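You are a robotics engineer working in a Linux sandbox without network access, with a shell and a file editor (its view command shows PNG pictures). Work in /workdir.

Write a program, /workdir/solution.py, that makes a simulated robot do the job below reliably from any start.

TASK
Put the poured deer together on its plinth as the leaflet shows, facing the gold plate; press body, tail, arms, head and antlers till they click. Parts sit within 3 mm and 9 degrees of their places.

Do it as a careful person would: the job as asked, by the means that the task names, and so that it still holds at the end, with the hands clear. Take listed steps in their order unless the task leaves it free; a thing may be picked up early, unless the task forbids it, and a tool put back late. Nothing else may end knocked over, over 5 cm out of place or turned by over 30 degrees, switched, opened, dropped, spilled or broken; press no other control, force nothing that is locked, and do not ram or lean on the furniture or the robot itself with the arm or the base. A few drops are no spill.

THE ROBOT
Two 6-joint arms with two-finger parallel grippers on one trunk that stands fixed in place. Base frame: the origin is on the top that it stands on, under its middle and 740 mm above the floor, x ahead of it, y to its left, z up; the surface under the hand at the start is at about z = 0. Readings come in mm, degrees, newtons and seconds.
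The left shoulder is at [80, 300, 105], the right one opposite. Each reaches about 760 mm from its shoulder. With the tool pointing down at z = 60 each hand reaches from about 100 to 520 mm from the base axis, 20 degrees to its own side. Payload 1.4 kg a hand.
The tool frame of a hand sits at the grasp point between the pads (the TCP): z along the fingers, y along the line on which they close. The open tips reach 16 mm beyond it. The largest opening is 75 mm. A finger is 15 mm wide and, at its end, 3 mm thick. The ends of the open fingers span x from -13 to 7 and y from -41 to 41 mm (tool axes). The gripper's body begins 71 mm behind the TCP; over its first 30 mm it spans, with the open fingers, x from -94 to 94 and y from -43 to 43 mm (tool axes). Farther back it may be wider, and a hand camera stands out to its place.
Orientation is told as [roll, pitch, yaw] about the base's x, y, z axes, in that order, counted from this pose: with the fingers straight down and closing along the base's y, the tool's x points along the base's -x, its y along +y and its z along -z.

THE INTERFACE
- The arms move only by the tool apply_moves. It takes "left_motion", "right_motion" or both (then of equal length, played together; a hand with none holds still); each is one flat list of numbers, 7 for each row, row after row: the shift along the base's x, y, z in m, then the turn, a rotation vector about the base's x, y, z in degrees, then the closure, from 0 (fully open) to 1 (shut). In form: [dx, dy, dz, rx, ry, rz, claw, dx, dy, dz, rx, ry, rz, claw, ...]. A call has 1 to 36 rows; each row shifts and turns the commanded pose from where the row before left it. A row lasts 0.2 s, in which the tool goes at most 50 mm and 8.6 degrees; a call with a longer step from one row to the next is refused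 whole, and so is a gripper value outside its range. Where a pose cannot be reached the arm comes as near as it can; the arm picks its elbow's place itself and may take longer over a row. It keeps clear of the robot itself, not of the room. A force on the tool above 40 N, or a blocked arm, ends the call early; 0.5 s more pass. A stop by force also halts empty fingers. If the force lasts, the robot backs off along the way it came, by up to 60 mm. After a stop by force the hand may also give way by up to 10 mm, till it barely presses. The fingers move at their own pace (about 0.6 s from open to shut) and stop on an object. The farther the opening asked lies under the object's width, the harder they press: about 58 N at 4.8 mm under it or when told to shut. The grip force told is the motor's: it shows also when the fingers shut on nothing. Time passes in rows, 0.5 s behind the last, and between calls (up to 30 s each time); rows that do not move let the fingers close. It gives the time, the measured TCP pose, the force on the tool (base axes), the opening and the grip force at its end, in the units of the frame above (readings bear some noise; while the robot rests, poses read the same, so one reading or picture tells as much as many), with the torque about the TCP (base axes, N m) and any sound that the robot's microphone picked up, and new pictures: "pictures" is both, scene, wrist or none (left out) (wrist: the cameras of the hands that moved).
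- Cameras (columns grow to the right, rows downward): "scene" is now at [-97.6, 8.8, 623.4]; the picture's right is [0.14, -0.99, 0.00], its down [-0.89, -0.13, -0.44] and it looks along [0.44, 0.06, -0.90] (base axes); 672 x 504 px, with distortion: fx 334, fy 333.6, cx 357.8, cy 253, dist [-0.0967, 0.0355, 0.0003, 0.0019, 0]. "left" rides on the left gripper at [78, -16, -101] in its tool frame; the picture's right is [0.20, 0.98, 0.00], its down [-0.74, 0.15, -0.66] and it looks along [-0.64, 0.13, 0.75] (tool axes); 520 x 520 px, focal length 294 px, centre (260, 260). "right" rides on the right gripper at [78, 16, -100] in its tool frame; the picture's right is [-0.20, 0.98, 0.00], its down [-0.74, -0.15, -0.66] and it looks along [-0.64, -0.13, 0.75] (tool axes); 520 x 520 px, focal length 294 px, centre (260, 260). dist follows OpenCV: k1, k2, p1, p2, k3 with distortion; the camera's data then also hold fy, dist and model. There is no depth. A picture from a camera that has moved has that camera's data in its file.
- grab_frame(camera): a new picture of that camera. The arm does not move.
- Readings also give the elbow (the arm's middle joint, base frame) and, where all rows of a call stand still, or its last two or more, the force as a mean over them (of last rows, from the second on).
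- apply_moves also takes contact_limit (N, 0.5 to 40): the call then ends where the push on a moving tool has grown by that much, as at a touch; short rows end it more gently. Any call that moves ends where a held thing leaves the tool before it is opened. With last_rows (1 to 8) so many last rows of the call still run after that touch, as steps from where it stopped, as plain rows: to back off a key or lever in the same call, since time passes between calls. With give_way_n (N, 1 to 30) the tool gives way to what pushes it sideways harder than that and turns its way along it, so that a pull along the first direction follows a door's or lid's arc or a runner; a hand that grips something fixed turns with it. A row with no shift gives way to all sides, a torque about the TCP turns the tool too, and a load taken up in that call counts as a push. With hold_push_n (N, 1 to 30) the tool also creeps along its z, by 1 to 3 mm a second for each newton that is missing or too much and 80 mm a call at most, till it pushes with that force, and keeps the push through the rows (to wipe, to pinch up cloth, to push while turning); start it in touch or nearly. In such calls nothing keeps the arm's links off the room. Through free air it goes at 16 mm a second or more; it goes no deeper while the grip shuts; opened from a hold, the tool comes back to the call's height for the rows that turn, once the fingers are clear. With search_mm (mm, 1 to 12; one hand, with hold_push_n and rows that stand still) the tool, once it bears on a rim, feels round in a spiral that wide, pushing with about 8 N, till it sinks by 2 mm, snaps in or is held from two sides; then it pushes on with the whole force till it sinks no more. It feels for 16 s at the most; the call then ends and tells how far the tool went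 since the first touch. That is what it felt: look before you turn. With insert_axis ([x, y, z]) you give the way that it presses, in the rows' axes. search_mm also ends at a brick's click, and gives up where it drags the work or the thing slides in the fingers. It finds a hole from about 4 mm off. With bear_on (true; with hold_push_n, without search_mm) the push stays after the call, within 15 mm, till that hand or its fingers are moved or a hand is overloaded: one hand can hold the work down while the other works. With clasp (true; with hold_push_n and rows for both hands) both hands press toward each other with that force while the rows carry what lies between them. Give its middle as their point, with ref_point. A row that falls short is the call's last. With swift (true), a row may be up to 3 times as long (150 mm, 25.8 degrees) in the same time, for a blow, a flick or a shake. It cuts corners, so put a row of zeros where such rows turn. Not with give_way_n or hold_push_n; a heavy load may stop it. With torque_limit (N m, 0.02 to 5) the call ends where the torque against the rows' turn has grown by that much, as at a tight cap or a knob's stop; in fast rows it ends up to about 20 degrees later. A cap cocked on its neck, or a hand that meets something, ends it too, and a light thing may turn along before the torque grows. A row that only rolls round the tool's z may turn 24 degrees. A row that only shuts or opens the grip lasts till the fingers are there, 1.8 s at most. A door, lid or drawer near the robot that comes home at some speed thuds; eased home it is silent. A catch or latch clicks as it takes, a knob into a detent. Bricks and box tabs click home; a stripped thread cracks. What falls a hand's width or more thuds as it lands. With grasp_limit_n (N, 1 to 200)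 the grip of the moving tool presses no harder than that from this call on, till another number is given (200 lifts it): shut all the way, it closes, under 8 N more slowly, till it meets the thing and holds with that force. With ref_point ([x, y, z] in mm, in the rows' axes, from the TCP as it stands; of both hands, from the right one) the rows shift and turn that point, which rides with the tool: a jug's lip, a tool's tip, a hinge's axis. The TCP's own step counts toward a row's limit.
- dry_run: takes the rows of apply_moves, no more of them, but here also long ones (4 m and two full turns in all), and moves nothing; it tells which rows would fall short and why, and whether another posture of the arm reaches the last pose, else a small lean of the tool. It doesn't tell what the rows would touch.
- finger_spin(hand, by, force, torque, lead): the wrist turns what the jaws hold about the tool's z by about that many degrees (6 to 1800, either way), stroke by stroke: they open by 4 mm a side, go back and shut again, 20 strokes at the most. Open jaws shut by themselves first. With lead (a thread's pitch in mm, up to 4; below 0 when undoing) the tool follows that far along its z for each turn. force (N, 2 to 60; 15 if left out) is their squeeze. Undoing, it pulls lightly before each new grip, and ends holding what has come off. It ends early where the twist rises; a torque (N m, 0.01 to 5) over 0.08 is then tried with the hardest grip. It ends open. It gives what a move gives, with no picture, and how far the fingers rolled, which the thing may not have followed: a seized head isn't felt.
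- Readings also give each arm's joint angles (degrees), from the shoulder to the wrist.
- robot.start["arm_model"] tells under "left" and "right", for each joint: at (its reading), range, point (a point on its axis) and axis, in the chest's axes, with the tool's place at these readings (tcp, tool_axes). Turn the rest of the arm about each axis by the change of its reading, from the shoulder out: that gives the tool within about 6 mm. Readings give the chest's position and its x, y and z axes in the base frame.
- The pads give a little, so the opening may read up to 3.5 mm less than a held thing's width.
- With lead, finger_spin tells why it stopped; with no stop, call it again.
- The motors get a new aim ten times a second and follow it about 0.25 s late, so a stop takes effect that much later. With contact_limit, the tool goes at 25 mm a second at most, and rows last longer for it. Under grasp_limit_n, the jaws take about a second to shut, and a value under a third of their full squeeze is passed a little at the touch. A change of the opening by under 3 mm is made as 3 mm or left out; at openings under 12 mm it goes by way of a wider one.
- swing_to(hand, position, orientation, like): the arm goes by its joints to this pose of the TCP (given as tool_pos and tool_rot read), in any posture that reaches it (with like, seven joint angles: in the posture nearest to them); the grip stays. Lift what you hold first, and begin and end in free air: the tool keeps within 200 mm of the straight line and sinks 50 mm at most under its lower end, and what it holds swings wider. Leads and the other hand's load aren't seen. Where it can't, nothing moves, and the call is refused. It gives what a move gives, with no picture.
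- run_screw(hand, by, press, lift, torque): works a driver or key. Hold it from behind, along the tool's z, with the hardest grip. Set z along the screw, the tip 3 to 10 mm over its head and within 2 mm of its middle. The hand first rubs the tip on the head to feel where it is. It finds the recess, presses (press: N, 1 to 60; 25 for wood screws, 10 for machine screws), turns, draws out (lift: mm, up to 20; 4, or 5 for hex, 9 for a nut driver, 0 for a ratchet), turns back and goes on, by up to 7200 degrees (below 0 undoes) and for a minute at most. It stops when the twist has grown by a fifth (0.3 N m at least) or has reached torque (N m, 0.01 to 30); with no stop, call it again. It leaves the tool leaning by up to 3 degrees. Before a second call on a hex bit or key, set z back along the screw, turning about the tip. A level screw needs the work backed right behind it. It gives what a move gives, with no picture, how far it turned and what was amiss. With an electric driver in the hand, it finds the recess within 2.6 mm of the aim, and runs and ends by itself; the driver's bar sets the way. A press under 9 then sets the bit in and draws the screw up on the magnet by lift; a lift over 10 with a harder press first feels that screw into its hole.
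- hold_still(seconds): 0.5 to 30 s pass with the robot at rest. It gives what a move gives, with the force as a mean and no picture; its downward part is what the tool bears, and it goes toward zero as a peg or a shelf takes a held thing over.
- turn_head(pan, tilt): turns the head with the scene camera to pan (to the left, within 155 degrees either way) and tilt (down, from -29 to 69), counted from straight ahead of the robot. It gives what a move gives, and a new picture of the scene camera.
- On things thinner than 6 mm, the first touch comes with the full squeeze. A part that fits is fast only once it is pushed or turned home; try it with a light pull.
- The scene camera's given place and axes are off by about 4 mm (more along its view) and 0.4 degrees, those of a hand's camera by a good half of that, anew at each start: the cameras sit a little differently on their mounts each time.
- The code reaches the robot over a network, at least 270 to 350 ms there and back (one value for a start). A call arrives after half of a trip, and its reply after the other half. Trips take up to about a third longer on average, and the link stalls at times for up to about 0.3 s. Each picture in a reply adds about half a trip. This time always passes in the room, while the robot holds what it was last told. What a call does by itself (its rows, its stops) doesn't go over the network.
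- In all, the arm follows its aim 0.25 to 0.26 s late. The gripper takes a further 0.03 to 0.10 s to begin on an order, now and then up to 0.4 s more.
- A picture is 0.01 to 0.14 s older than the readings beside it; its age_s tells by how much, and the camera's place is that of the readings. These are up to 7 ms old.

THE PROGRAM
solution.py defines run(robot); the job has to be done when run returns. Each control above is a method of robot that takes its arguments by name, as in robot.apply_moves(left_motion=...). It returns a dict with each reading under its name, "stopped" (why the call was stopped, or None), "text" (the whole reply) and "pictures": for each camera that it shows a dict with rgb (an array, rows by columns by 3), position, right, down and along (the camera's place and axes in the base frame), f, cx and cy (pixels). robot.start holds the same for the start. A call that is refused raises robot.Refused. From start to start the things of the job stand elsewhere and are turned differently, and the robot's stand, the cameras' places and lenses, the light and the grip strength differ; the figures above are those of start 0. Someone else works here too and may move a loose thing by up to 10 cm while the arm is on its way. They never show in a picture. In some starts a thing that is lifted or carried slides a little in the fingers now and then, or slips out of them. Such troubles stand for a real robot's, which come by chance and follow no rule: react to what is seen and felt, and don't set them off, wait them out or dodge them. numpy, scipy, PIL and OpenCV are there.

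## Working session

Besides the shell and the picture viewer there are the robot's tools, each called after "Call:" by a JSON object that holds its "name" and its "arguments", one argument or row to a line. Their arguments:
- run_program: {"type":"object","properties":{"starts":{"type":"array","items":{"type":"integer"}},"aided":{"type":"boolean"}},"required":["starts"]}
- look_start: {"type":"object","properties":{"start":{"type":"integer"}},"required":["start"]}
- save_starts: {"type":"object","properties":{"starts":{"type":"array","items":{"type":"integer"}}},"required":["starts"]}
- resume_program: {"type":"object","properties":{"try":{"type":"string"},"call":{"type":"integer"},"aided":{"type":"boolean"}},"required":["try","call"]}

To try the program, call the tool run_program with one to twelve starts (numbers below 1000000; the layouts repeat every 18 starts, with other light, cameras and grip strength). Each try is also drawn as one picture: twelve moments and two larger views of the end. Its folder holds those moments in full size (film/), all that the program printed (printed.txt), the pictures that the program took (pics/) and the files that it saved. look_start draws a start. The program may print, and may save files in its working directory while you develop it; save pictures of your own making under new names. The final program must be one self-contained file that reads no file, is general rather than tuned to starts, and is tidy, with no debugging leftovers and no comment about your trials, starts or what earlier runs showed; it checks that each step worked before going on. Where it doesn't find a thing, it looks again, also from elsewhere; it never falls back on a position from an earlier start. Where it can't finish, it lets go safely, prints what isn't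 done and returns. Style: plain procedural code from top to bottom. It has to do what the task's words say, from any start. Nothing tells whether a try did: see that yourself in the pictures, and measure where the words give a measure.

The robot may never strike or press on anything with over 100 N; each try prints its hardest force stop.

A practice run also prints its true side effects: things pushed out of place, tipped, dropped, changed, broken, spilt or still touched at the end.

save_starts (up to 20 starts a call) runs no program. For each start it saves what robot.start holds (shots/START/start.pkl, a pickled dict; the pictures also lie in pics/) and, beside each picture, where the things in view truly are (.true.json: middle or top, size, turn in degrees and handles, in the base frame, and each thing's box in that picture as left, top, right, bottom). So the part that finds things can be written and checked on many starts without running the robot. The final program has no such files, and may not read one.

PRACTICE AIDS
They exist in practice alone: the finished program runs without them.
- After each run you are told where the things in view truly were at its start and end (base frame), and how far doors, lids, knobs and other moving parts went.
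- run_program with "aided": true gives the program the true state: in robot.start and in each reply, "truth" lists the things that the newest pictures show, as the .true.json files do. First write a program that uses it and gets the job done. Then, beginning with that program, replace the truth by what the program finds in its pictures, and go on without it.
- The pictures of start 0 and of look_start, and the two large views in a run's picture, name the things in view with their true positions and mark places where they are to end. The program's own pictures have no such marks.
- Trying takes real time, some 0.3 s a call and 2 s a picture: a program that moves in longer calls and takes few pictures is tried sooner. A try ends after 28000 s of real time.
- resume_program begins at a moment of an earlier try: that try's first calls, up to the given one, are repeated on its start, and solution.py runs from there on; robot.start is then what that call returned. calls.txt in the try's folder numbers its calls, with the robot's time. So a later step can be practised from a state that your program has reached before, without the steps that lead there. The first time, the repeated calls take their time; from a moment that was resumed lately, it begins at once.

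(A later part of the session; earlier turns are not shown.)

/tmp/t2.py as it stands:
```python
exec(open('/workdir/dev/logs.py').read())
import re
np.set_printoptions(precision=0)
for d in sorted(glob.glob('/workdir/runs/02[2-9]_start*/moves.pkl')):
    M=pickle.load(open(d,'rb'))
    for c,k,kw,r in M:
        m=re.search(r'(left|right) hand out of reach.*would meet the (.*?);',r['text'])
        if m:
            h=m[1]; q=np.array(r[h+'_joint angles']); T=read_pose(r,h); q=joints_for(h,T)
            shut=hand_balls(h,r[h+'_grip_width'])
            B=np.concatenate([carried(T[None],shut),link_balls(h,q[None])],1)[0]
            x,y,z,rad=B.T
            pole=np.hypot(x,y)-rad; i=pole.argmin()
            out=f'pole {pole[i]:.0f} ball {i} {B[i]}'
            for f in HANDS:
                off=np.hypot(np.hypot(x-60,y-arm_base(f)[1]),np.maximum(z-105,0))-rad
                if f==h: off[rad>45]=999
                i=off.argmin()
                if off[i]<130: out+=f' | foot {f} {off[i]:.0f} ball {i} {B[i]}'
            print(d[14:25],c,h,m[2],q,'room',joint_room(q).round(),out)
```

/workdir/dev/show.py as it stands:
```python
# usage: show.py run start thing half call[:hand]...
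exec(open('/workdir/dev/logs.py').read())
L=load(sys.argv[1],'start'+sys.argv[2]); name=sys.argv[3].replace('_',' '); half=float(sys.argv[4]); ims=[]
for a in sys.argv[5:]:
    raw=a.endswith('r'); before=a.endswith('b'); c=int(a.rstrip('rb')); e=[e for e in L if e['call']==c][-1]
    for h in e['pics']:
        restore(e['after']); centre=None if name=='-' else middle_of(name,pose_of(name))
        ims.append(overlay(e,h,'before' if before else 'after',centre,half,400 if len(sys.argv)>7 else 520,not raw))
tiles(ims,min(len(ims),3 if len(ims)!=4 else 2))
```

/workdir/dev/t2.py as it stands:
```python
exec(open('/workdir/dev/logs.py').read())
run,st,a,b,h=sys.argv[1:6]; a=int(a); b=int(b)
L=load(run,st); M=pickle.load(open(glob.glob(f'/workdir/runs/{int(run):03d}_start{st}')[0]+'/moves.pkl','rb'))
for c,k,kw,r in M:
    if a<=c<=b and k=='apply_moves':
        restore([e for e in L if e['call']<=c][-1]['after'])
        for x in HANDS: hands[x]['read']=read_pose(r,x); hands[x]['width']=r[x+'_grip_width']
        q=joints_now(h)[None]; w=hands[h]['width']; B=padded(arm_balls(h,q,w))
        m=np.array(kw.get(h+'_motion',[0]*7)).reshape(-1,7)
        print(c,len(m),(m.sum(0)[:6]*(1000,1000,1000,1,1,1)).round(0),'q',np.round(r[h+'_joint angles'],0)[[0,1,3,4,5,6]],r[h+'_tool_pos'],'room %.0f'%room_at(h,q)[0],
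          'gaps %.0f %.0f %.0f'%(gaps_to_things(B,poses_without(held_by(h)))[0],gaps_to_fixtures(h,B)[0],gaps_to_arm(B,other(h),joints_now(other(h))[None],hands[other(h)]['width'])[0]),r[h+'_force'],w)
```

View /workdir/runs/031_start120/film.png

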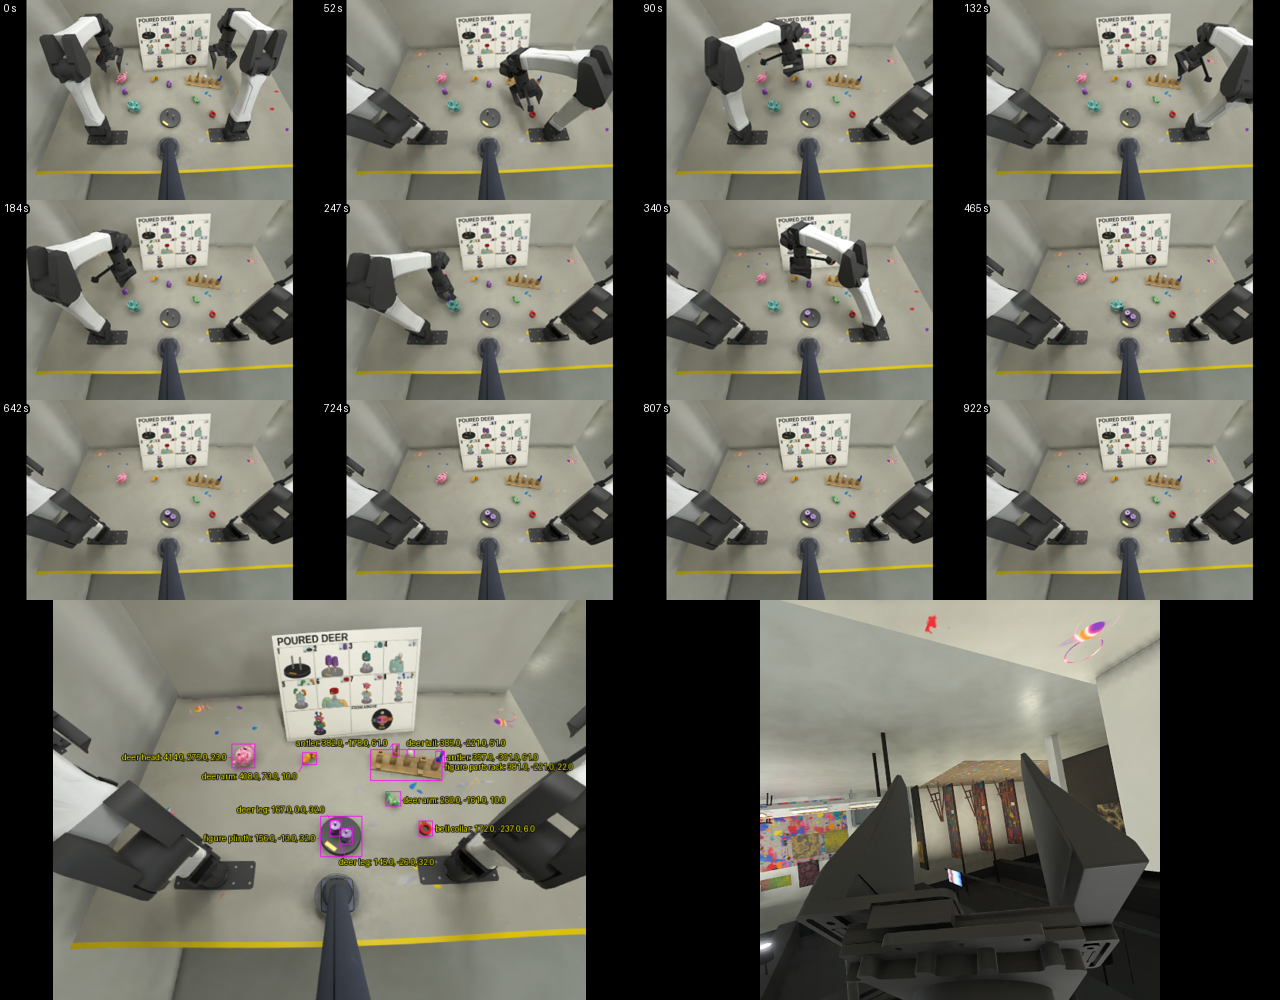

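```bash
cd /workdir; for s in 113 117 118 121; do echo == $s; grep -n -B14 "!! \(blue\|head\|body\|orange arm: the right\|gold\)" runs/031_start$s/out.txt | cut -d- -f2- | cut -c1-200; done
```

```text
== 113
[601] left blue antler on head [ 0.1 -0.3  2.1  0.1  1.   0.1]
[601] plan blue antler right to PRESS 3.3 pad [-2. -0. 10.] tilt 30  0s
[605] look r plin:100 right:92 head:81 goan:92 body:79 orar:98 blan:98 tail:93 coll:97
[610] look r plin:100 right:93 head:79 goan:77 orar:98 body:76 blan:54 coll:100 tail:94
[617] grip blue antler [-0.1  0.3 -2.   0.   0.  -0. ] 13.9 13.5
[618]   lean 12 F [-1.3, -1.1, 9.4] w 13.5 drift [-1.3 -0.4 -6.2] moved [-1.  -1.4 -8.9 -1.2  0.7  0.2]
[619]   lean 17 F [-1.0, 0.1, 16.5] w 13.5 drift [-1.4 -0.  -1.7] moved [ -1.2  -1.5 -11.3  -1.1   0.8   0.2]
[620]   lean 22 F [-0.9, 1.3, 22.4] w 13.5 drift [-2.4 -0.6 -3.2] moved [ -2.1  -2.6 -14.1  -1.6   0.9   0. ]
[621]   lean 25 F [-1.0, 2.5, 23.5] w 13.5 drift [-2.8 -0.2 -7.7] moved [ -2.4  -2.4 -19.1  -2.1   1.2   0.2]
[622]   lean 2 F [1.5, 2.5, 4.1] w 13.5 drift [0.6 0.1 0.7] moved [ 0.6 -0.2 -5.5  0.2  0.1  0. ]
[623] look r plin:100 head:75 goan:68 orar:96 body:82 blan:72 coll:95 tail:97
[623] held blue antler 0.72 moved [0.1 0.1 0.3 0.2 3.  0.4]
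[626] look r right:92 head:80 body:85 goan:85 orar:100 plin:100 blan:91 coll:100 tail:100
[626] left blue antler on head [-0.6 -0.   1.5  0.5 -1.5  0.5]
345:[626] !! blue antler: the blue antler does not click
== 117
[373] plan collar right to body 1.2 pad [ 0.  0. 10.] tilt 22 23 0s
[375] look r body:87 orar:97 coll:100 tail:100 grar:92 plin:96
[377] look r orar:90 body:82 coll:100 sele:90 tail:98 plin:95 grar:92
[384] look lr left:88 plin:86 body:86 coll:91 grar:92 orar:91 file:96 sele:91 rack:89 head:85 tail:94
[389] look lr left:89 plin:88 body:87 coll:94 grar:92 orar:94 file:93 sele:91 rack:89 head:88 tail:96
[389] above [ 0.  -0.3 26.3  0.3  0.3  0.3]
[392] down [-1.1  0.9  0.1  0.2 -0.2 -0.1] F [-2.4, -0.4, -1.3]
[393] look lr left:86 plin:89 body:91 grar:92 coll:94 orar:98 file:92 sele:86 rack:96 head:83 tail:96
[396] look lr left:92 right:92 plin:96 body:88 coll:97 grar:92 orar:99 file:96 sele:91 rack:94 head:88 tail:93
[396] left collar on body [ 0.3  0.2  0.4  0.4 -0.2  0.5]
[397] plan head right to body 1.4 pad [ 1. -3. 22.] tilt 23 23 0s
[401] look r right:84 head:94 orar:98
[403] look r sele:82 right:93 head:83 plin:98 orar:94 body:81
[407] look r head:82 right:94 plin:99 body:74 orar:82 sele:88
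209:[413] !! head: the fingers missed the head
[422] look r file:80 right:84 plin:97 body:86 orar:97 sele:86 tail:100 coll:100 grar:97
[425] look l left:91 head:87
[425] plan head left to body 4.5 pad [ 2. -4. 20.] tilt 41 41 0s
[428] look l left:84 head:91
[430] look l left:84 head:94
[433] look l left:85 head:85 plin:98 body:100 grar:98 file:96
[435] grip head [ 0.2 -0.4  0.5  0.1 -0.2 -0.1] 54.2 52.4
[437] look l coll:85 head:90 plin:93 body:100 grar:98 file:96
[437] plan head left to body 3.6 pad [ 2. -4. 20.] tilt 40 40 0s
[439] look l grar:94 head:80 body:86 orar:98 plin:99 coll:100 tail:80
[439] look l grar:94 head:89 body:87 orar:98 plin:99 coll:100 tail:83
221:[440] !! head: the left arm does not reach that far
== 118
[105] look l orar:94 sele:94
[105] plan second leg left to plinth 0.0 pad [ 0. -1. 24.] tilt 0 1 4s
[107] look l file:95 plin:84 sele:98 body:94 orar:100 coll:98
[109] look l plin:79 sele:97 body:99 coll:98 orar:100
[113] look lr plin:78 sele:98 body:89 goan:85 coll:95 orar:89 right:72 file:84
[113] above [ 0.8 -0.4 53.5  0.   0.6 -0.1]
[118]   ~ stopped in row 9 (left hand): touch
[118] down [-0.4  0.3  0.2  0.2 -0.1 -0. ] F [-0.6, -0.8, -0.8]
[119] look lr plin:74 coll:94 sele:69 orar:98 file:76 goan:85 right:63 body:64
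[119] held second leg 0.69 moved [ 0.1  0.1 -0.2 -0.5  0.2  0.3]
[122] look lr plin:78 left:82 sele:89 coll:94 orar:91 body:85 file:87 goan:87 right:63
[122] left second leg on plinth [ -0.1   0.1   0.   -0.1  -0.  -90.5]
[123] plan body right to plinth 3.1 pad [-1. -0. 52.] tilt 30 29 0s
[126]   ~ right hand out of reach, approached as far as the arm can: row 16 (row 16: the arm would meet the other arm; short by 32.0 mm and 3.0 degrees)
70:[126] !! body: the right arm stopped on its way: out of reach
== 121
[203] above [-1.1  0.6 12.1  0.   0.1  0.3]
[204]   ~ stopped in row 13 (right hand): touch
[204] down [-0.3 -0.3  1.3  0.3  0.2  0.3] F [-2.5, -2.4, -1.2]
[206]   lean 12 F [1.2, 2.5, 12.2] w 17.1 drift [-2.   1.3 -2. ] moved [-1.6 -1.7 -5.6 -1.4  0.7 -0.2]
[207]   lean 17 F [0.0, 1.0, 17.4] w 17.1 drift [-4.6  2.1 -2.7] moved [ -3.7  -2.4 -10.4  -1.7   1.1  -0.1]
[208]   ~ heard: snap | stopped in row 5 (right hand): the arm was blocked; the commanded pose is now the measured one
[208]   lean 22 F [-0.9, -1.1, 1.7] w 17.1 drift [-3.4  7.7 11.5] moved [-2.3  1.3 -2.2 -0.1  0.3 -0.6]
[209] look r tail:100 body:88 plin:93 right:84
[212] look r body:88 right:95 plin:99 tail:96
[212] left tail on body [ 0.   0.2  0.1 -0.1  0.1  0.7]
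[213] plan orange arm right to left 10.1 pad [ 21.   3. -18.] tilt 8  1s
[217] look r right:92 orar:94 goan:96 rack:85
[219] look r right:90 orar:97 goan:100 rack:88
[222] look r right:51 orar:98 rack:95
112:[228] !! orange arm: the right hand does not get round the orange arm
-
[430] down [-0.1  0.1  6.4 -0.3  0.   0. ] F [-0.6, -0.6, -0.1]
[432]   lean 12 F [-0.4, -0.7, 10.8] w 52.1 drift [-1.2 -2.3 -0.7] moved [-0.1  1.7 -2.2  0.8  0.2 -0. ]
[433]   lean 17 F [0.0, -0.9, 14.6] w 52.1 drift [-1.7 -3.4 -1.3] moved [-0.1  2.3 -4.1  1.   0.3  0.1]
[434]   lean 22 F [-0.2, -2.2, 21.8] w 52.1 drift [-2.4 -4.5 -1.3] moved [-0.3  2.8 -6.   1.4  0.6 -0. ]
[435]   ~ heard: snap
[435]   lean 27 F [0.0, -0.7, 25.5] w 52.1 drift [-4.1 -5.9 -4.8] moved [ -1.3   2.9 -11.2   1.9   1.2  -0. ]
[436]   lean 2 F [0.5, 0.3, 1.9] w 52.1 drift [-0.1  0.1  1.9] moved [ 0.2  0.8 -6.4  0.2  0.   0.3]
[437] look l head:75 left:95 plin:95 orar:69 body:97 tail:100
[440] look l tail:100 head:69 left:94 plin:100 orar:66 body:87
[440] left head on body [-0.1 -0.1  0.   0.5  0.2  0.5]
[441] plan gold antler left to head 1.8 pad [ 2. -0. 14.] tilt 29 29 0s
[444] look l left:98 blan:99 goan:95 rack:90
[446] look l blan:100 left:98 goan:94 rack:89
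[450] look l left:98 goan:88 rack:93
239:[456] !! gold antler: the fingers missed the gold antler
```

```bash
cd /workdir; export OMP_NUM_THREADS=1 OPENBLAS_NUM_THREADS=1; python dev/t2.py 31 117 403 414 right; echo; python dev/t2.py 31 117 437 442 left; echo; python dev/t2.py 31 121 219 229 right; echo; python dev/t2.py 31 121 446 457 left; python dev/show.py 31 117 head 60 403 407 >/dev/null; cp view/a.png view/b.png;  python dev/show.py 31 121 - 60 219 222 446 450
```

```text
Traceback (most recent call last):
  File "/workdir/dev/t2.py", line 11, in <module>
    'gaps %.0f %.0f %.0f'%(gaps_to_things(B,poses_without(held_by(h)))[0],gaps_to_fixtures(h,B)[0],gaps_to_arm(B,other(h),joints_now(other(h))[None],hands[other(h)]['width'])[0]),r[h+'_force'],w)
                                                                          ^^^^^^^^^^^^^^^^
NameError: name 'gaps_to_fixtures' is not defined
Traceback (most recent call last):
  File "/workdir/dev/t2.py", line 11, in <module>
    'gaps %.0f %.0f %.0f'%(gaps_to_things(B,poses_without(held_by(h)))[0],gaps_to_fixtures(h,B)[0],gaps_to_arm(B,other(h),joints_now(other(h))[None],hands[other(h)]['width'])[0]),r[h+'_force'],w)
                                                                          ^^^^^^^^^^^^^^^^
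NameError: name 'gaps_to_fixtures' is not defined
Traceback (most recent call last):
  File "/workdir/dev/t2.py", line 11, in <module>
    'gaps %.0f %.0f %.0f'%(gaps_to_things(B,poses_without(held_by(h)))[0],gaps_to_fixtures(h,B)[0],gaps_to_arm(B,other(h),joints_now(other(h))[None],hands[other(h)]['width'])[0]),r[h+'_force'],w)
                                                                          ^^^^^^^^^^^^^^^^
NameError: name 'gaps_to_fixtures' is not defined
Traceback (most recent call last):
  File "/workdir/dev/t2.py", line 11, in <module>
    'gaps %.0f %.0f %.0f'%(gaps_to_things(B,poses_without(held_by(h)))[0],gaps_to_fixtures(h,B)[0],gaps_to_arm(B,other(h),joints_now(other(h))[None],hands[other(h)]['width'])[0]),r[h+'_force'],w)
                                                                          ^^^^^^^^^^^^^^^^
NameError: name 'gaps_to_fixtures' is not defined
```

View /workdir/view/a.png

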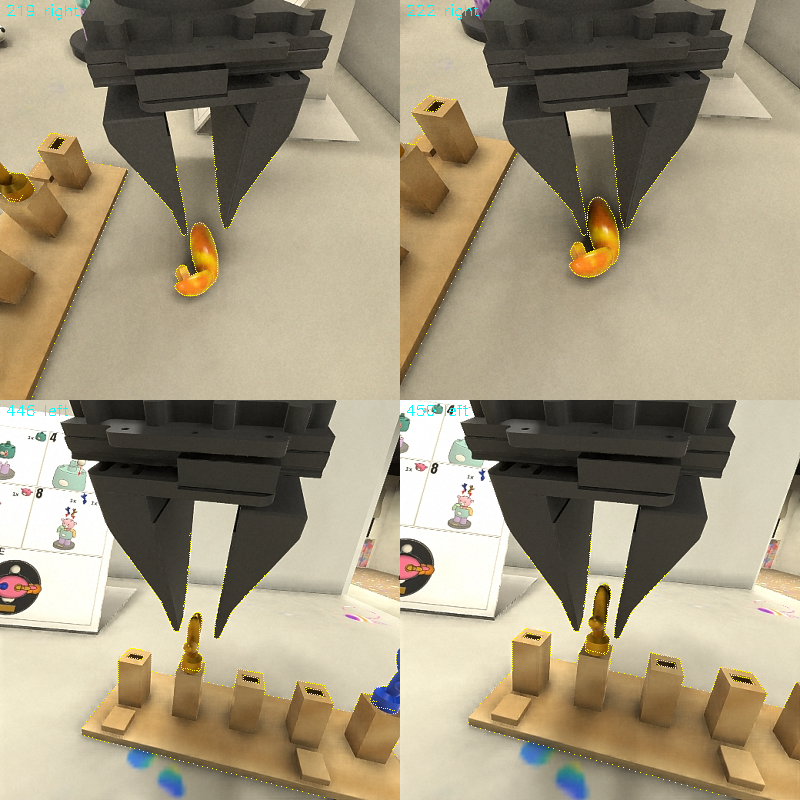

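```bash
cd /workdir; sed -i 's/gaps_to_fixtures(h,B)\[0\]/gaps_to_robot(h,q,w,joints_now(other(h)))[0]/' dev/t2.py; export OMP_NUM_THREADS=1 OPENBLAS_NUM_THREADS=1; python dev/t2.py 31 117 406 414 right; echo; python dev/t2.py 31 117 437 442 left; echo; python dev/t2.py 31 121 219 229 right; echo; python dev/t2.py 31 121 450 457 left;  python dev/t2.py 31 118 125 126 right; grep -h "grip " runs/031*/out.txt | awk '{print $3,$4,$(NF-1),$NF,$NF-$(NF-1)}' | sed 's/\[[^ ]*//' | sort | awk '{k=$1" "(NF==5?$2:""); a[k]=a[k]" "$(NF-2)":"$NF} END{for(k in a) print k,a[k]}'
```

```text
406 4 [ 11.   2. -24.   0.  -0.   0.] q [ 52.  43.  67.  52. 105.  74.] [382.4, 102.8, 38.9] room 22 gaps 3 181 178 [-0.1, -0.1, 0.1] 60.4
407 1 [0. 0. 0. 0. 0. 0.] q [ 52.  43.  67.  52. 105.  74.] [382.3, 102.8, 39.0] room 22 gaps 3 181 178 [-0.1, 0.0, 1.2] 60.4
408 1 [-0. -0. -4. -0.  0. -0.] q [ 52.  43.  67.  52. 105.  74.] [381.7, 101.9, 33.1] room 23 gaps 2 179 178 [-0.9, -1.4, -0.4] 60.4
409 1 [ 0.  0.  2.  0. -0.  0.] q [ 51.  43.  67.  51. 105.  74.] [382.5, 102.6, 32.1] room 23 gaps 2 180 179 [-1.9, -1.6, 0.8] 60.4
410 1 [-0. -0.  2. -0. -0. -0.] q [ 51.  43.  67.  52. 105.  74.] [382.9, 101.3, 32.3] room 23 gaps 1 181 180 [-0.4, 0.1, -0.5] 60.4
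411 1 [-1.  1.  2. -0. -0. -0.] q [ 51.  43.  67.  52. 105.  74.] [382.3, 101.8, 34.2] room 22 gaps 2 181 179 [-0.7, -0.4, -0.4] 60.4
412 1 [0. 0. 0. 0. 0. 0.] q [ 51.  43.  67.  52. 105.  74.] [382.8, 102.7, 36.7] room 22 gaps -4 181 179 [0.1, -0.4, -0.2] 46.0
413 1 [0. 0. 0. 0. 0. 0.] q [ 51.  43.  67.  52. 105.  74.] [382.8, 102.7, 36.6] room 22 gaps 3 181 179 [-0.3, -0.4, 0.0] 59.7
414 1 [0 0 0 0 0 0] q [ 51.  43.  67.  52. 105.  74.] [382.8, 102.7, 36.6] room 22 gaps 3 181 179 [-0.3, -0.8, -0.2] 59.7

437 1 [0. 0. 0. 0. 0. 0.] q [ 28.   2. 131.   7.  85.  13.] [378.4, 103.4, 39.8] room 32 gaps 18 149 367 [0.0, -0.9, -0.8] 52.4
438 17 [  44. -220.  123.    1.    7.   29.] q [ 54.  49.  30.  70. 121.  60.] [425.2, -117.6, 166.8] room 4 gaps 25 188 210 [-1.4, 2.3, -1.4] 51.7
439 1 [0. 0. 0. 0. 0. 0.] q [ 54.  49.  30.  70. 121.  60.] [425.3, -117.5, 167.0] room 4 gaps 25 188 210 [0.0, 0.5, -0.2] 51.7
440 1 [0 0 0 0 0 0] q [ 54.  49.  30.  70. 121.  60.] [425.3, -117.7, 166.9] room 4 gaps 25 103 26 [-0.8, 1.5, -1.7] 51.7
441 3 [0. 0. 0. 0. 0. 0.] q [ 54.  49.  30.  70. 121.  60.] [425.3, -117.7, 167.0] room 4 gaps 25 104 27 [-0.8, 0.7, -0.7] 51.7
442 1 [0 0 0 0 0 0] q [ 54.  49.  30.  70. 121.  60.] [425.3, -117.8, 167.0] room 4 gaps 25 104 27 [-0.6, 1.0, 0.1] 51.7

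219 1 [0. 0. 0. 0. 0. 0.] q [ 31.  44.  62.  69.  98. -59.] [483.6, -119.7, 52.1] room 19 gaps 14 190 348 [-0.1, 0.4, 0.3] 23.1
220 1 [-0. -1. -0.  0.  1.  0.] q [ 30.  44.  61.  70.  98. -59.] [482.6, -121.7, 53.1] room 18 gaps 14 190 350 [-2.5, -1.3, -0.3] 23.1
221 5 [  3.  -2. -29.  -0.   0.   0.] q [ 30.  45.  65.  64.  98. -60.] [486.8, -123.5, 26.0] room 22 gaps 1 189 353 [0.3, -0.4, 0.9] 23.1
222 1 [0. 0. 0. 0. 0. 0.] q [ 30.  45.  65.  64.  98. -60.] [486.7, -123.6, 26.0] room 22 gaps 1 189 353 [0.5, -1.0, 0.8] 23.1
223 1 [-1. -0. -2. -0.  1.  0.] q [ 30.  46.  64.  65.  97. -60.] [485.8, -123.7, 21.3] room 21 gaps 0 189 354 [1.7, 0.9, 0.2] 23.1
224 1 [-0.  0.  3. -0. -0. -0.] q [ 30.  46.  64.  65.  97. -60.] [485.0, -123.5, 21.6] room 21 gaps 1 189 354 [0.1, 0.1, -0.2] 23.1
225 1 [ 0. -0.  2. -0. -0. -0.] q [ 30.  46.  64.  65.  97. -60.] [483.6, -123.7, 22.2] room 21 gaps 1 189 353 [2.2, 1.6, -0.5] 23.1
226 1 [ 1.  0.  2.  0. -0. -0.] q [ 30.  46.  65.  65.  97. -60.] [485.8, -124.2, 23.9] room 21 gaps 2 189 354 [1.8, 1.5, 0.1] 23.1
227 1 [-0.  0.  0. -0.  0.  0.] q [ 30.  46.  65.  65.  97. -60.] [484.7, -124.9, 23.7] room 21 gaps 2 189 354 [0.2, -0.8, -0.7] 23.1
228 1 [ 0.  1.  0. -0. -0. -0.] q [ 30.  46.  64.  65.  97. -60.] [486.2, -123.2, 27.3] room 21 gaps 2 189 353 [-0.4, -0.9, 1.5] 23.1
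229 1 [0 0 0 0 0 0] q [ 30.  46.  64.  65.  97. -60.] [486.2, -123.2, 27.4] room 21 gaps 2 189 353 [-1.3, -0.5, 0.6] 23.1

450 1 [0. 0. 0. 0. 0. 0.] q [ 54.  40.  63.  51. 108.  39.] [380.0, -106.1, 76.4] room 20 gaps 4 185 200 [0.0, 0.4, 0.4] 21.0
451 2 [-1. -1. -6.  1.  0. -0.] q [ 55.  41.  63.  50. 108.  39.] [379.8, -107.3, 68.7] room 21 gaps 3 182 199 [-1.4, 1.7, -0.8] 21.0
452 1 [-1.  0.  2. -0. -0. -0.] q [ 55.  41.  64.  50. 108.  39.] [378.1, -107.1, 68.1] room 21 gaps 3 180 198 [1.7, -2.8, 0.0] 21.0
453 1 [ 1.  0.  2. -0.  0.  0.] q [ 55.  41.  63.  51. 108.  39.] [378.8, -106.3, 71.9] room 20 gaps 2 182 199 [-0.1, 0.4, -0.4] 21.0
454 1 [ 0. -1. -1. -0. -0. -0.] q [ 55.  41.  63.  51. 108.  39.] [378.6, -106.7, 71.1] room 20 gaps 2 182 198 [0.7, 0.1, -0.1] 21.0
455 1 [0. 0. 0. 0. 0. 0.] q [ 55.  40.  64.  50. 108.  39.] [377.9, -107.6, 74.1] room 21 gaps -1 182 198 [0.2, 1.2, 0.5] 7.3
456 1 [0. 0. 0. 0. 0. 0.] q [ 55.  40.  64.  50. 108.  39.] [377.8, -107.7, 73.9] room 21 gaps 4 182 198 [-0.3, 0.1, -0.7] 21.3
457 3 [0. 0. 0. 0. 0. 0.] q [ 55.  40.  64.  50. 108.  39.] [377.8, -107.7, 73.8] room 21 gaps 4 182 198 [1.6, 0.4, 0.3] 21.3
125 1 [0. 0. 0. 0. 0. 0.] q [ 88. -45. 145.  29. 133.  40.] [159.2, -70.4, 148.8] room 18 gaps 25 79 241 [0.1, -0.5, 0.2] 56.9
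126 20 [-34. 273. -55. -26.  19.  10.] q [ 87.  17.  76.  55. 117.  41.] [135.9, 138.0, 188.3] room 27 gaps 25 16 11 [-0.4, -0.3, 0.1] 56.9
plinth   39.9:-0.4
green arm  16.8:-3.2 16.9:-3.2 16.9:-3.1 16.9:-2.8 16.9:-2.7 16.9:-2.6 16.9:-2.6 16.9:-2.2 17.1:-3.1 17.1:-3 17.1:-2.8 17.1:-2.8 19.6:-2.1 19.6:-1.7 19.6:-1.5 19.6:-1.3 19.6:-1.1 19.7:-3 19.7:-2.5 19.7:-1.9 19.7:-1.8 19.7:-1.7 19.7:-1.7 19.7:-1.5 19.7:-1.3 19.9:-1.6 19.9:-1.4 20.0:-2.5 20.0:-1.8 20.0:-1.6 20.0:-1.4
first leg  29.7:-0.8 29.7:-0.7 29.9:-0.6 30.1:-1.1 30.1:-0.7 30.1:-0.7 30.1:-0.5 30.1:-0.5 30.1:-0.4 30.2:-0.6 30.2:-0.3 30.2:-0.2
head   53.1:-2.4 53.1:-2.4 53.1:-2.3 53.1:-2.3 53.1:-2.3 53.1:-2.2 54.1:-2 54.1:-1.6 54.1:-1.5 54.1:-1.4 54.1:-1.4 54.2:-1.8
tail   16.1:-1.7 16.1:-1.3 16.1:-1.1 18.0:-1.8 18.0:-1.8 18.0:-1.7 18.0:-1.5 18.0:-1.3 18.0:-1.2 18.0:-1.2 18.0:-1.1 19.0:-1.7 19.0:-1.5 19.1:-1.5
blue antler  13.6:-1 13.6:-0.7 13.6:-0.5 13.6:-0.2 13.6:-0.1 13.9:-1.1 13.9:-1 13.9:-1 13.9:-1 13.9:-0.7 13.9:-0.6 13.9:-0.6 13.9:-0.6 13.9:-0.5 13.9:-0.4 13.9:-0.4 14.0:-1.2 14.0:-1.2 14.0:-0.5 7.9:-0.7 7.9:-0.5 8.0:-1.2 8.0:-0.7 8.0:-0.7 8.0:-0.6
orange arm  16.9:-2.9 16.9:-2.6 16.9:-2.1 17.0:-2.4 17.0:-1.9 17.1:-2.3 17.1:-2.3 17.1:-2.3 17.1:-2.1 17.1:-2 17.1:-1.9 18.8:-1.2 19.6:-2.5 19.6:-1.7 19.6:-1.5 19.6:-1.4 19.6:-1.4 19.6:-1.3 19.7:-1.8 19.7:-1.7 19.7:-1.5 19.7:-1.5 19.7:-1.5 19.7:-1.3 19.7:-1.3 19.7:-1.3 19.8:-1.2 19.8:-1.1 20.1:-1.1 49.3:-1 49.3:-0.6
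second leg  29.7:-1.1 29.7:-0.9 29.7:-0.8 29.8:-1.2 29.8:-1.2 29.8:-0.9 29.8:-0.7 30.1:-1.1 30.1:-0.9 30.1:-0.8 30.1:-0.5 30.1:-0.2
gold antler  13.6:-0.3 13.9:-1.1 13.9:-0.5 13.9:-0.4 13.9:-0.4 14.0:-1.8 14.0:-1.2 14.0:-1.1 14.0:-1.1 14.0:-1.1 14.0:-0.7 7.9:-0.5 8.0:-0.6 8.0:-0.6
body   45.2:-1.1 45.6:-1.7 45.6:-1.6 45.6:-1.5 45.6:-1.4 45.6:-1.4 45.6:-1.1 45.6:-1.1 45.6:-1.1 45.6:-1 46.5:-0.5 50.0:-3.5 50.3:-2.4 50.8:-1.5 54.2:-0.9 63.0:-0.8 63.1:-1.3 64.5:0.3
collar   31.4:-0.2 31.4:-0.1 31.4:0.1 31.4:0.1 31.4:0.2 31.4:0.2 31.5:-0.4 31.5:-0.3 31.5:-0.1 31.5:-0.1 31.5:0.1 37.8:-0.8 39.8:-0.6 40.4:-0.7 40.4:-0.6
```

```bash
cd /workdir; ls; wc -l src/*.py; ls runs | tail -30
```

```text
__pycache__
dev
pics
runs
shots
solution.py
src
start0
view
   119 src/10_geometry.py
   106 src/15_kinematics.py
   171 src/20_shapes.py
   195 src/30_vision.py
   250 src/40_belief.py
   145 src/50_room.py
   293 src/52_finding.py
    74 src/55_grasps.py
   356 src/60_plans.py
   212 src/70_moves.py
   451 src/75_looking.py
   282 src/80_handling.py
   151 src/90_job.py
  2805 total
030_start100
030_start101
030_start102
030_start103
030_start104
030_start105
030_start106
030_start107
030_start108
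030_start109
030_start110
030_start111
031_start112
031_start113
031_start114
031_start115
031_start116
031_start117
031_start118
031_start119
031_start120
031_start121
031_start122
031_start123
032_start1
032_start2
032_start3
032_start4
032_start5
032_start6
```

```bash
cd /workdir; cat src/70_moves.py
```

```text
# ---------------------------------------------------------------- moving

ROW_MM, ROW_DEGREES, MOST_ROWS, OPENING = 36, 7, 36, 75
REST = np.zeros(6)
ABOVE_ALL = 100


class Trouble(Exception):
    """A step did not work as it should."""


def row(hand, step):
    return [float(x) for x in (*np.divide(step[:3], 1000), *step[3:], hands[hand]["closure"])]


def motion(hand, steps):
    return {hand + "_motion": [x for step in steps for x in row(hand, step)]}


def mark_fallen(name):
    """Guess that a part lies on the table under where it was."""
    x, y, _ = middle_of(name, pose_of(name))
    things[name].update(fallen=True, fell_from=pose_of(name))
    place_thing(name, None, standing(x, y) @ rest_pose(name, RESTS[kind_of(name)][0]), np.ones(6))


def play(robot, **order):
    """Play rows, and note what the robot then reads, has heard and still holds."""
    try:
        reply = robot.apply_moves(**order)
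    except robot.Refused as refusal:
        raise Trouble(f"a move was refused: {refusal}") from None
    belief["clicks"] += "snap" in str(reply.get("heard"))
    for hand in HANDS:
        hands[hand]["read"], hands[hand]["width"] = read_pose(reply, hand), reply[hand + "_grip_width"]
    for hand in HANDS:
        name = held_by(hand)
        if name and hands[hand]["width"] < 1.5:
            mark_fallen(name)
            raise Trouble(f"the {name} has slipped out of the {hand} hand")
    return reply


def drive(robot, hand, steps, **options):
    """Play rows that each shift and turn the hand by one of the steps."""
    return play(robot, **motion(hand, steps), **options)


def steps_through(poses):
    return [difference(b, a) for a, b in zip(poses, poses[1:])]


def steps_along(hand, q):
    """The steps from the hand's present pose through the true joint angles q[n]."""
    return steps_through([hands[hand]["read"]] + [reading_at(hand, angles) for angles in q])


def rows_played(reply, count):
    """How many of so many rows were played before one fell short."""
    short_row = re.search(r"out of reach\D*(\d+)", reply["text"])
    return int(short_row[1]) - 1 if short_row else count


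def follow(robot, hand, q):
    """Move through the joint angles q[n] in free air. An arm that can't go on draws back a little the way it came."""
    way = [joints_now(hand), *q]
    for first in range(0, len(q), MOST_ROWS):
        stretch = q[first:first + MOST_ROWS]
        reply = drive(robot, hand, steps_along(hand, stretch))
        if reply["stopped"]:
            raise Trouble(f"the {hand} arm stopped on its way: {reply['stopped']}")
        played = rows_played(reply, len(stretch))
        if played < len(stretch) and np.linalg.norm(difference(reading_at(hand, stretch[-1]), hands[hand]["read"])) > 4:
            drive(robot, hand, steps_along(hand, way[first + played::-1][:4]))
            raise Trouble(f"the {hand} arm can't go on")


def joint_line(hand, a, b, mm, degrees):
    """Joint angles from after a up to b, in even steps no longer than so many mm and degrees at the tool."""
    T = tool_at(hand, np.linspace(a, b, 9))
    shift = np.linalg.norm(np.diff(T[:, :3, 3], axis=0), axis=1).max()
    swing = Rotation.from_matrix(T[1:, :3, :3] @ T[:-1, :3, :3].transpose(0, 2, 1)).magnitude().max()
    return np.linspace(a, b, int(8 * max(shift / mm, np.degrees(swing) / degrees)) + 2)[1:]


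def straight_line(hand, T, mm):
    """Joint angles that take the tool straight to T in steps no longer than mm."""
    start = pose_of(hand)
    way = difference(T, start)
    count = int(max(np.linalg.norm(way[:3]) / mm, np.linalg.norm(way[3:]) / min(mm / 2, ROW_DEGREES))) + 1
    q = joints_at(hand, np.array([nudged(start, way * i / count) for i in range(1, count + 1)]))
    if room_at(hand, q[-1]) < min(room_at(hand, joints_now(hand)), -6):
        raise Trouble(f"the {hand} arm does not reach that far")
    return q


def glide(robot, hand, T, mm=10):
    follow(robot, hand, straight_line(hand, T, mm))


def settle(robot, hand, T, within=0.35):
    """Bring the tool to T in spite of the joints' friction."""
    for gain in (1, 1, 0.8, 0.8, 0.6, 0.6):
        miss = difference(T, pose_of(hand))
        if np.linalg.norm(miss * (1, 1, 0.5, 0.5, 0.5, 0.3)) < within:
            break
        glide(robot, hand, nudged(pose_of(hand), gain * miss), 5)


def set_opening(robot, hand, width):
    closure = float(np.clip(1 - width / OPENING, 0, 1))
    if closure != hands[hand]["closure"]:
        hands[hand]["closure"] = closure
        return drive(robot, hand, [REST])


def way_through(hand, nodes, margin, high):
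    """The shortest way from the first node to the second that keeps the margin (mm) wherever its ends allow it, or None.

    A high way also keeps the fingers above all that someone may have pushed under them, but for a steep rise and descent.
    """
    width = hands[hand]["width"]
    gaps, room, tips = free_gaps(hand, nodes, width), room_at(hand, nodes), tool_at(hand, nodes[:2]) @ FINGERTIPS
    usable = (room > min(room[:2].min() - 0.5, 2)) & (gaps > min(gaps[:2].min() + 2, margin))
    usable[:2] = True
    nodes, gaps = nodes[usable], gaps[usable]
    lengths = np.linalg.norm((nodes[:, None] - nodes[None]) * (1, 1, 1, 0.6, 0.6, 0.3), axis=-1) + 8

    def too_low(q):
        tip = tool_at(hand, q) @ FINGERTIPS
        floor = (tips[:, 2] + np.linalg.norm(tip[:, None, :2] - tips[:, :2], axis=-1) - 25).min(1)
        return high & (tip[:, 2] < np.minimum(floor, ABOVE_ALL))

    lengths[too_low(nodes)] = np.inf
    clear = set()
    for _ in range(150):
        before = dijkstra(lengths, indices=0, return_predecessors=True)[1]
        if before[1] < 0:
            break
        way = [1]
        while way[0]:
            way.insert(0, before[way[0]])
        for a, b in zip(way, way[1:]):
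            if (a, b) not in clear:
                q = joint_line(hand, nodes[a], nodes[b], 7, 2.5)
                gone = np.arange(1, len(q) + 1)
                needed = np.minimum(np.minimum(gaps[a] + gone, gaps[b] + gone[::-1] - 1) - 1.5, margin)
                if too_low(q).any() or (free_gaps(hand, q, width) < needed).any():
                    lengths[a, b] = lengths[b, a] = np.inf
                    break
                clear.add((a, b))
        else:
            return nodes[way]
    return None


def route(hand, goal):
    """The corners of a clear way in joint space from where the arm is to goal, or None."""
    ends, chance = np.array([joints_now(hand), goal]), np.random.default_rng(0)
    nodes = [*ends, PARKED, *chance.uniform((-60, -40, 60, -10, 60, -60), (70, 20, 130, 75, 120, 60), (40, 6))]
    for q in ends:
        T = base_error(hand, arm_error(hand)) @ tool_at(hand, q)
        nodes += [joints_at(hand, raised(backed(T, back), up)) for back, up in ((0, 25), (0, 60), (0, 120), (25, 0), (60, 0), (50, 60))]
        nodes += [q + (0, -lift, bend, 0, 0, 0) for lift, bend in ((8, 0), (20, 0), (20, 15), (40, 25))]
    for margin, high, extra in ((12, not held_by(hand), 0), (12, False, 10), (5, False, 40)):
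        nodes += [q + chance.normal(0, spread, 6) for q in ends for spread in np.linspace(3, 20, extra)]
        corners = way_through(hand, np.array(nodes), margin, high)
        if corners is not None:
            return corners
    return None


def travel(robot, hand, goal):
    """Take the arm to the joint angles goal on a way that is clear of everything."""
    if np.abs(goal - joints_now(hand)).max() < 1:
        return
    corners = route(hand, goal)
    if corners is None:
        raise Trouble(f"no clear way for the {hand} arm")
    rows = []
    for a, b in zip(corners, corners[1:]):
        q = np.vstack([a, joint_line(hand, a, b, ROW_MM, ROW_DEGREES)])
        rows += [0.6 * q[0] + 0.4 * q[1], *(q[:-1] + q[1:])[1:] / 2, 0.2 * q[-2] + 0.8 * q[-1], q[-1]]
    follow(robot, hand, rows)


def open_in_the_clear(robot, hand, width):
    """Change the opening where the fingers can't catch anything by it."""
    widths = np.linspace(hands[hand]["width"], width, 6)
    spots = [joints_now(hand) - (0, lift, 0, 0, 0, 0) for lift in (0, 8, 16, 30)]
    clear = (q for q in spots if room_at(hand, q) > 0 and free_gaps(hand, np.tile(q, (6, 1)), widths).min() > 8)
    travel(robot, hand, next(clear, PARKED))
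    set_opening(robot, hand, width)


def back_away(robot, hand):
    """Draw the fingers straight back until they are clear."""
    backs = np.arange(4, 80, 4)
    q = joints_at(hand, np.array([backed(pose_of(hand), back) for back in backs]))
    gaps = np.where(room_at(hand, q) > 0.5, free_gaps(hand, q, hands[hand]["width"]), -np.inf)
    possible = np.minimum.accumulate(np.where(backs > BACK_OFF, gaps, np.inf)) > 1
    best = np.argmax(np.where(possible, np.minimum(gaps, 13) + 100 * np.minimum(backs, BACK_OFF), -np.inf))
    glide(robot, hand, backed(pose_of(hand), backs[best]), 7)


def park(robot, *arms):
    """Take arms out of the way, in an order in which they get past each other."""
    arms = [hand for hand in arms if np.abs(PARKED - joints_now(hand)).max() > 10]
    if len(arms) == 2 and route(arms[0], PARKED) is None:
        arms.reverse()
    for hand in arms:
        travel(robot, hand, PARKED)
```

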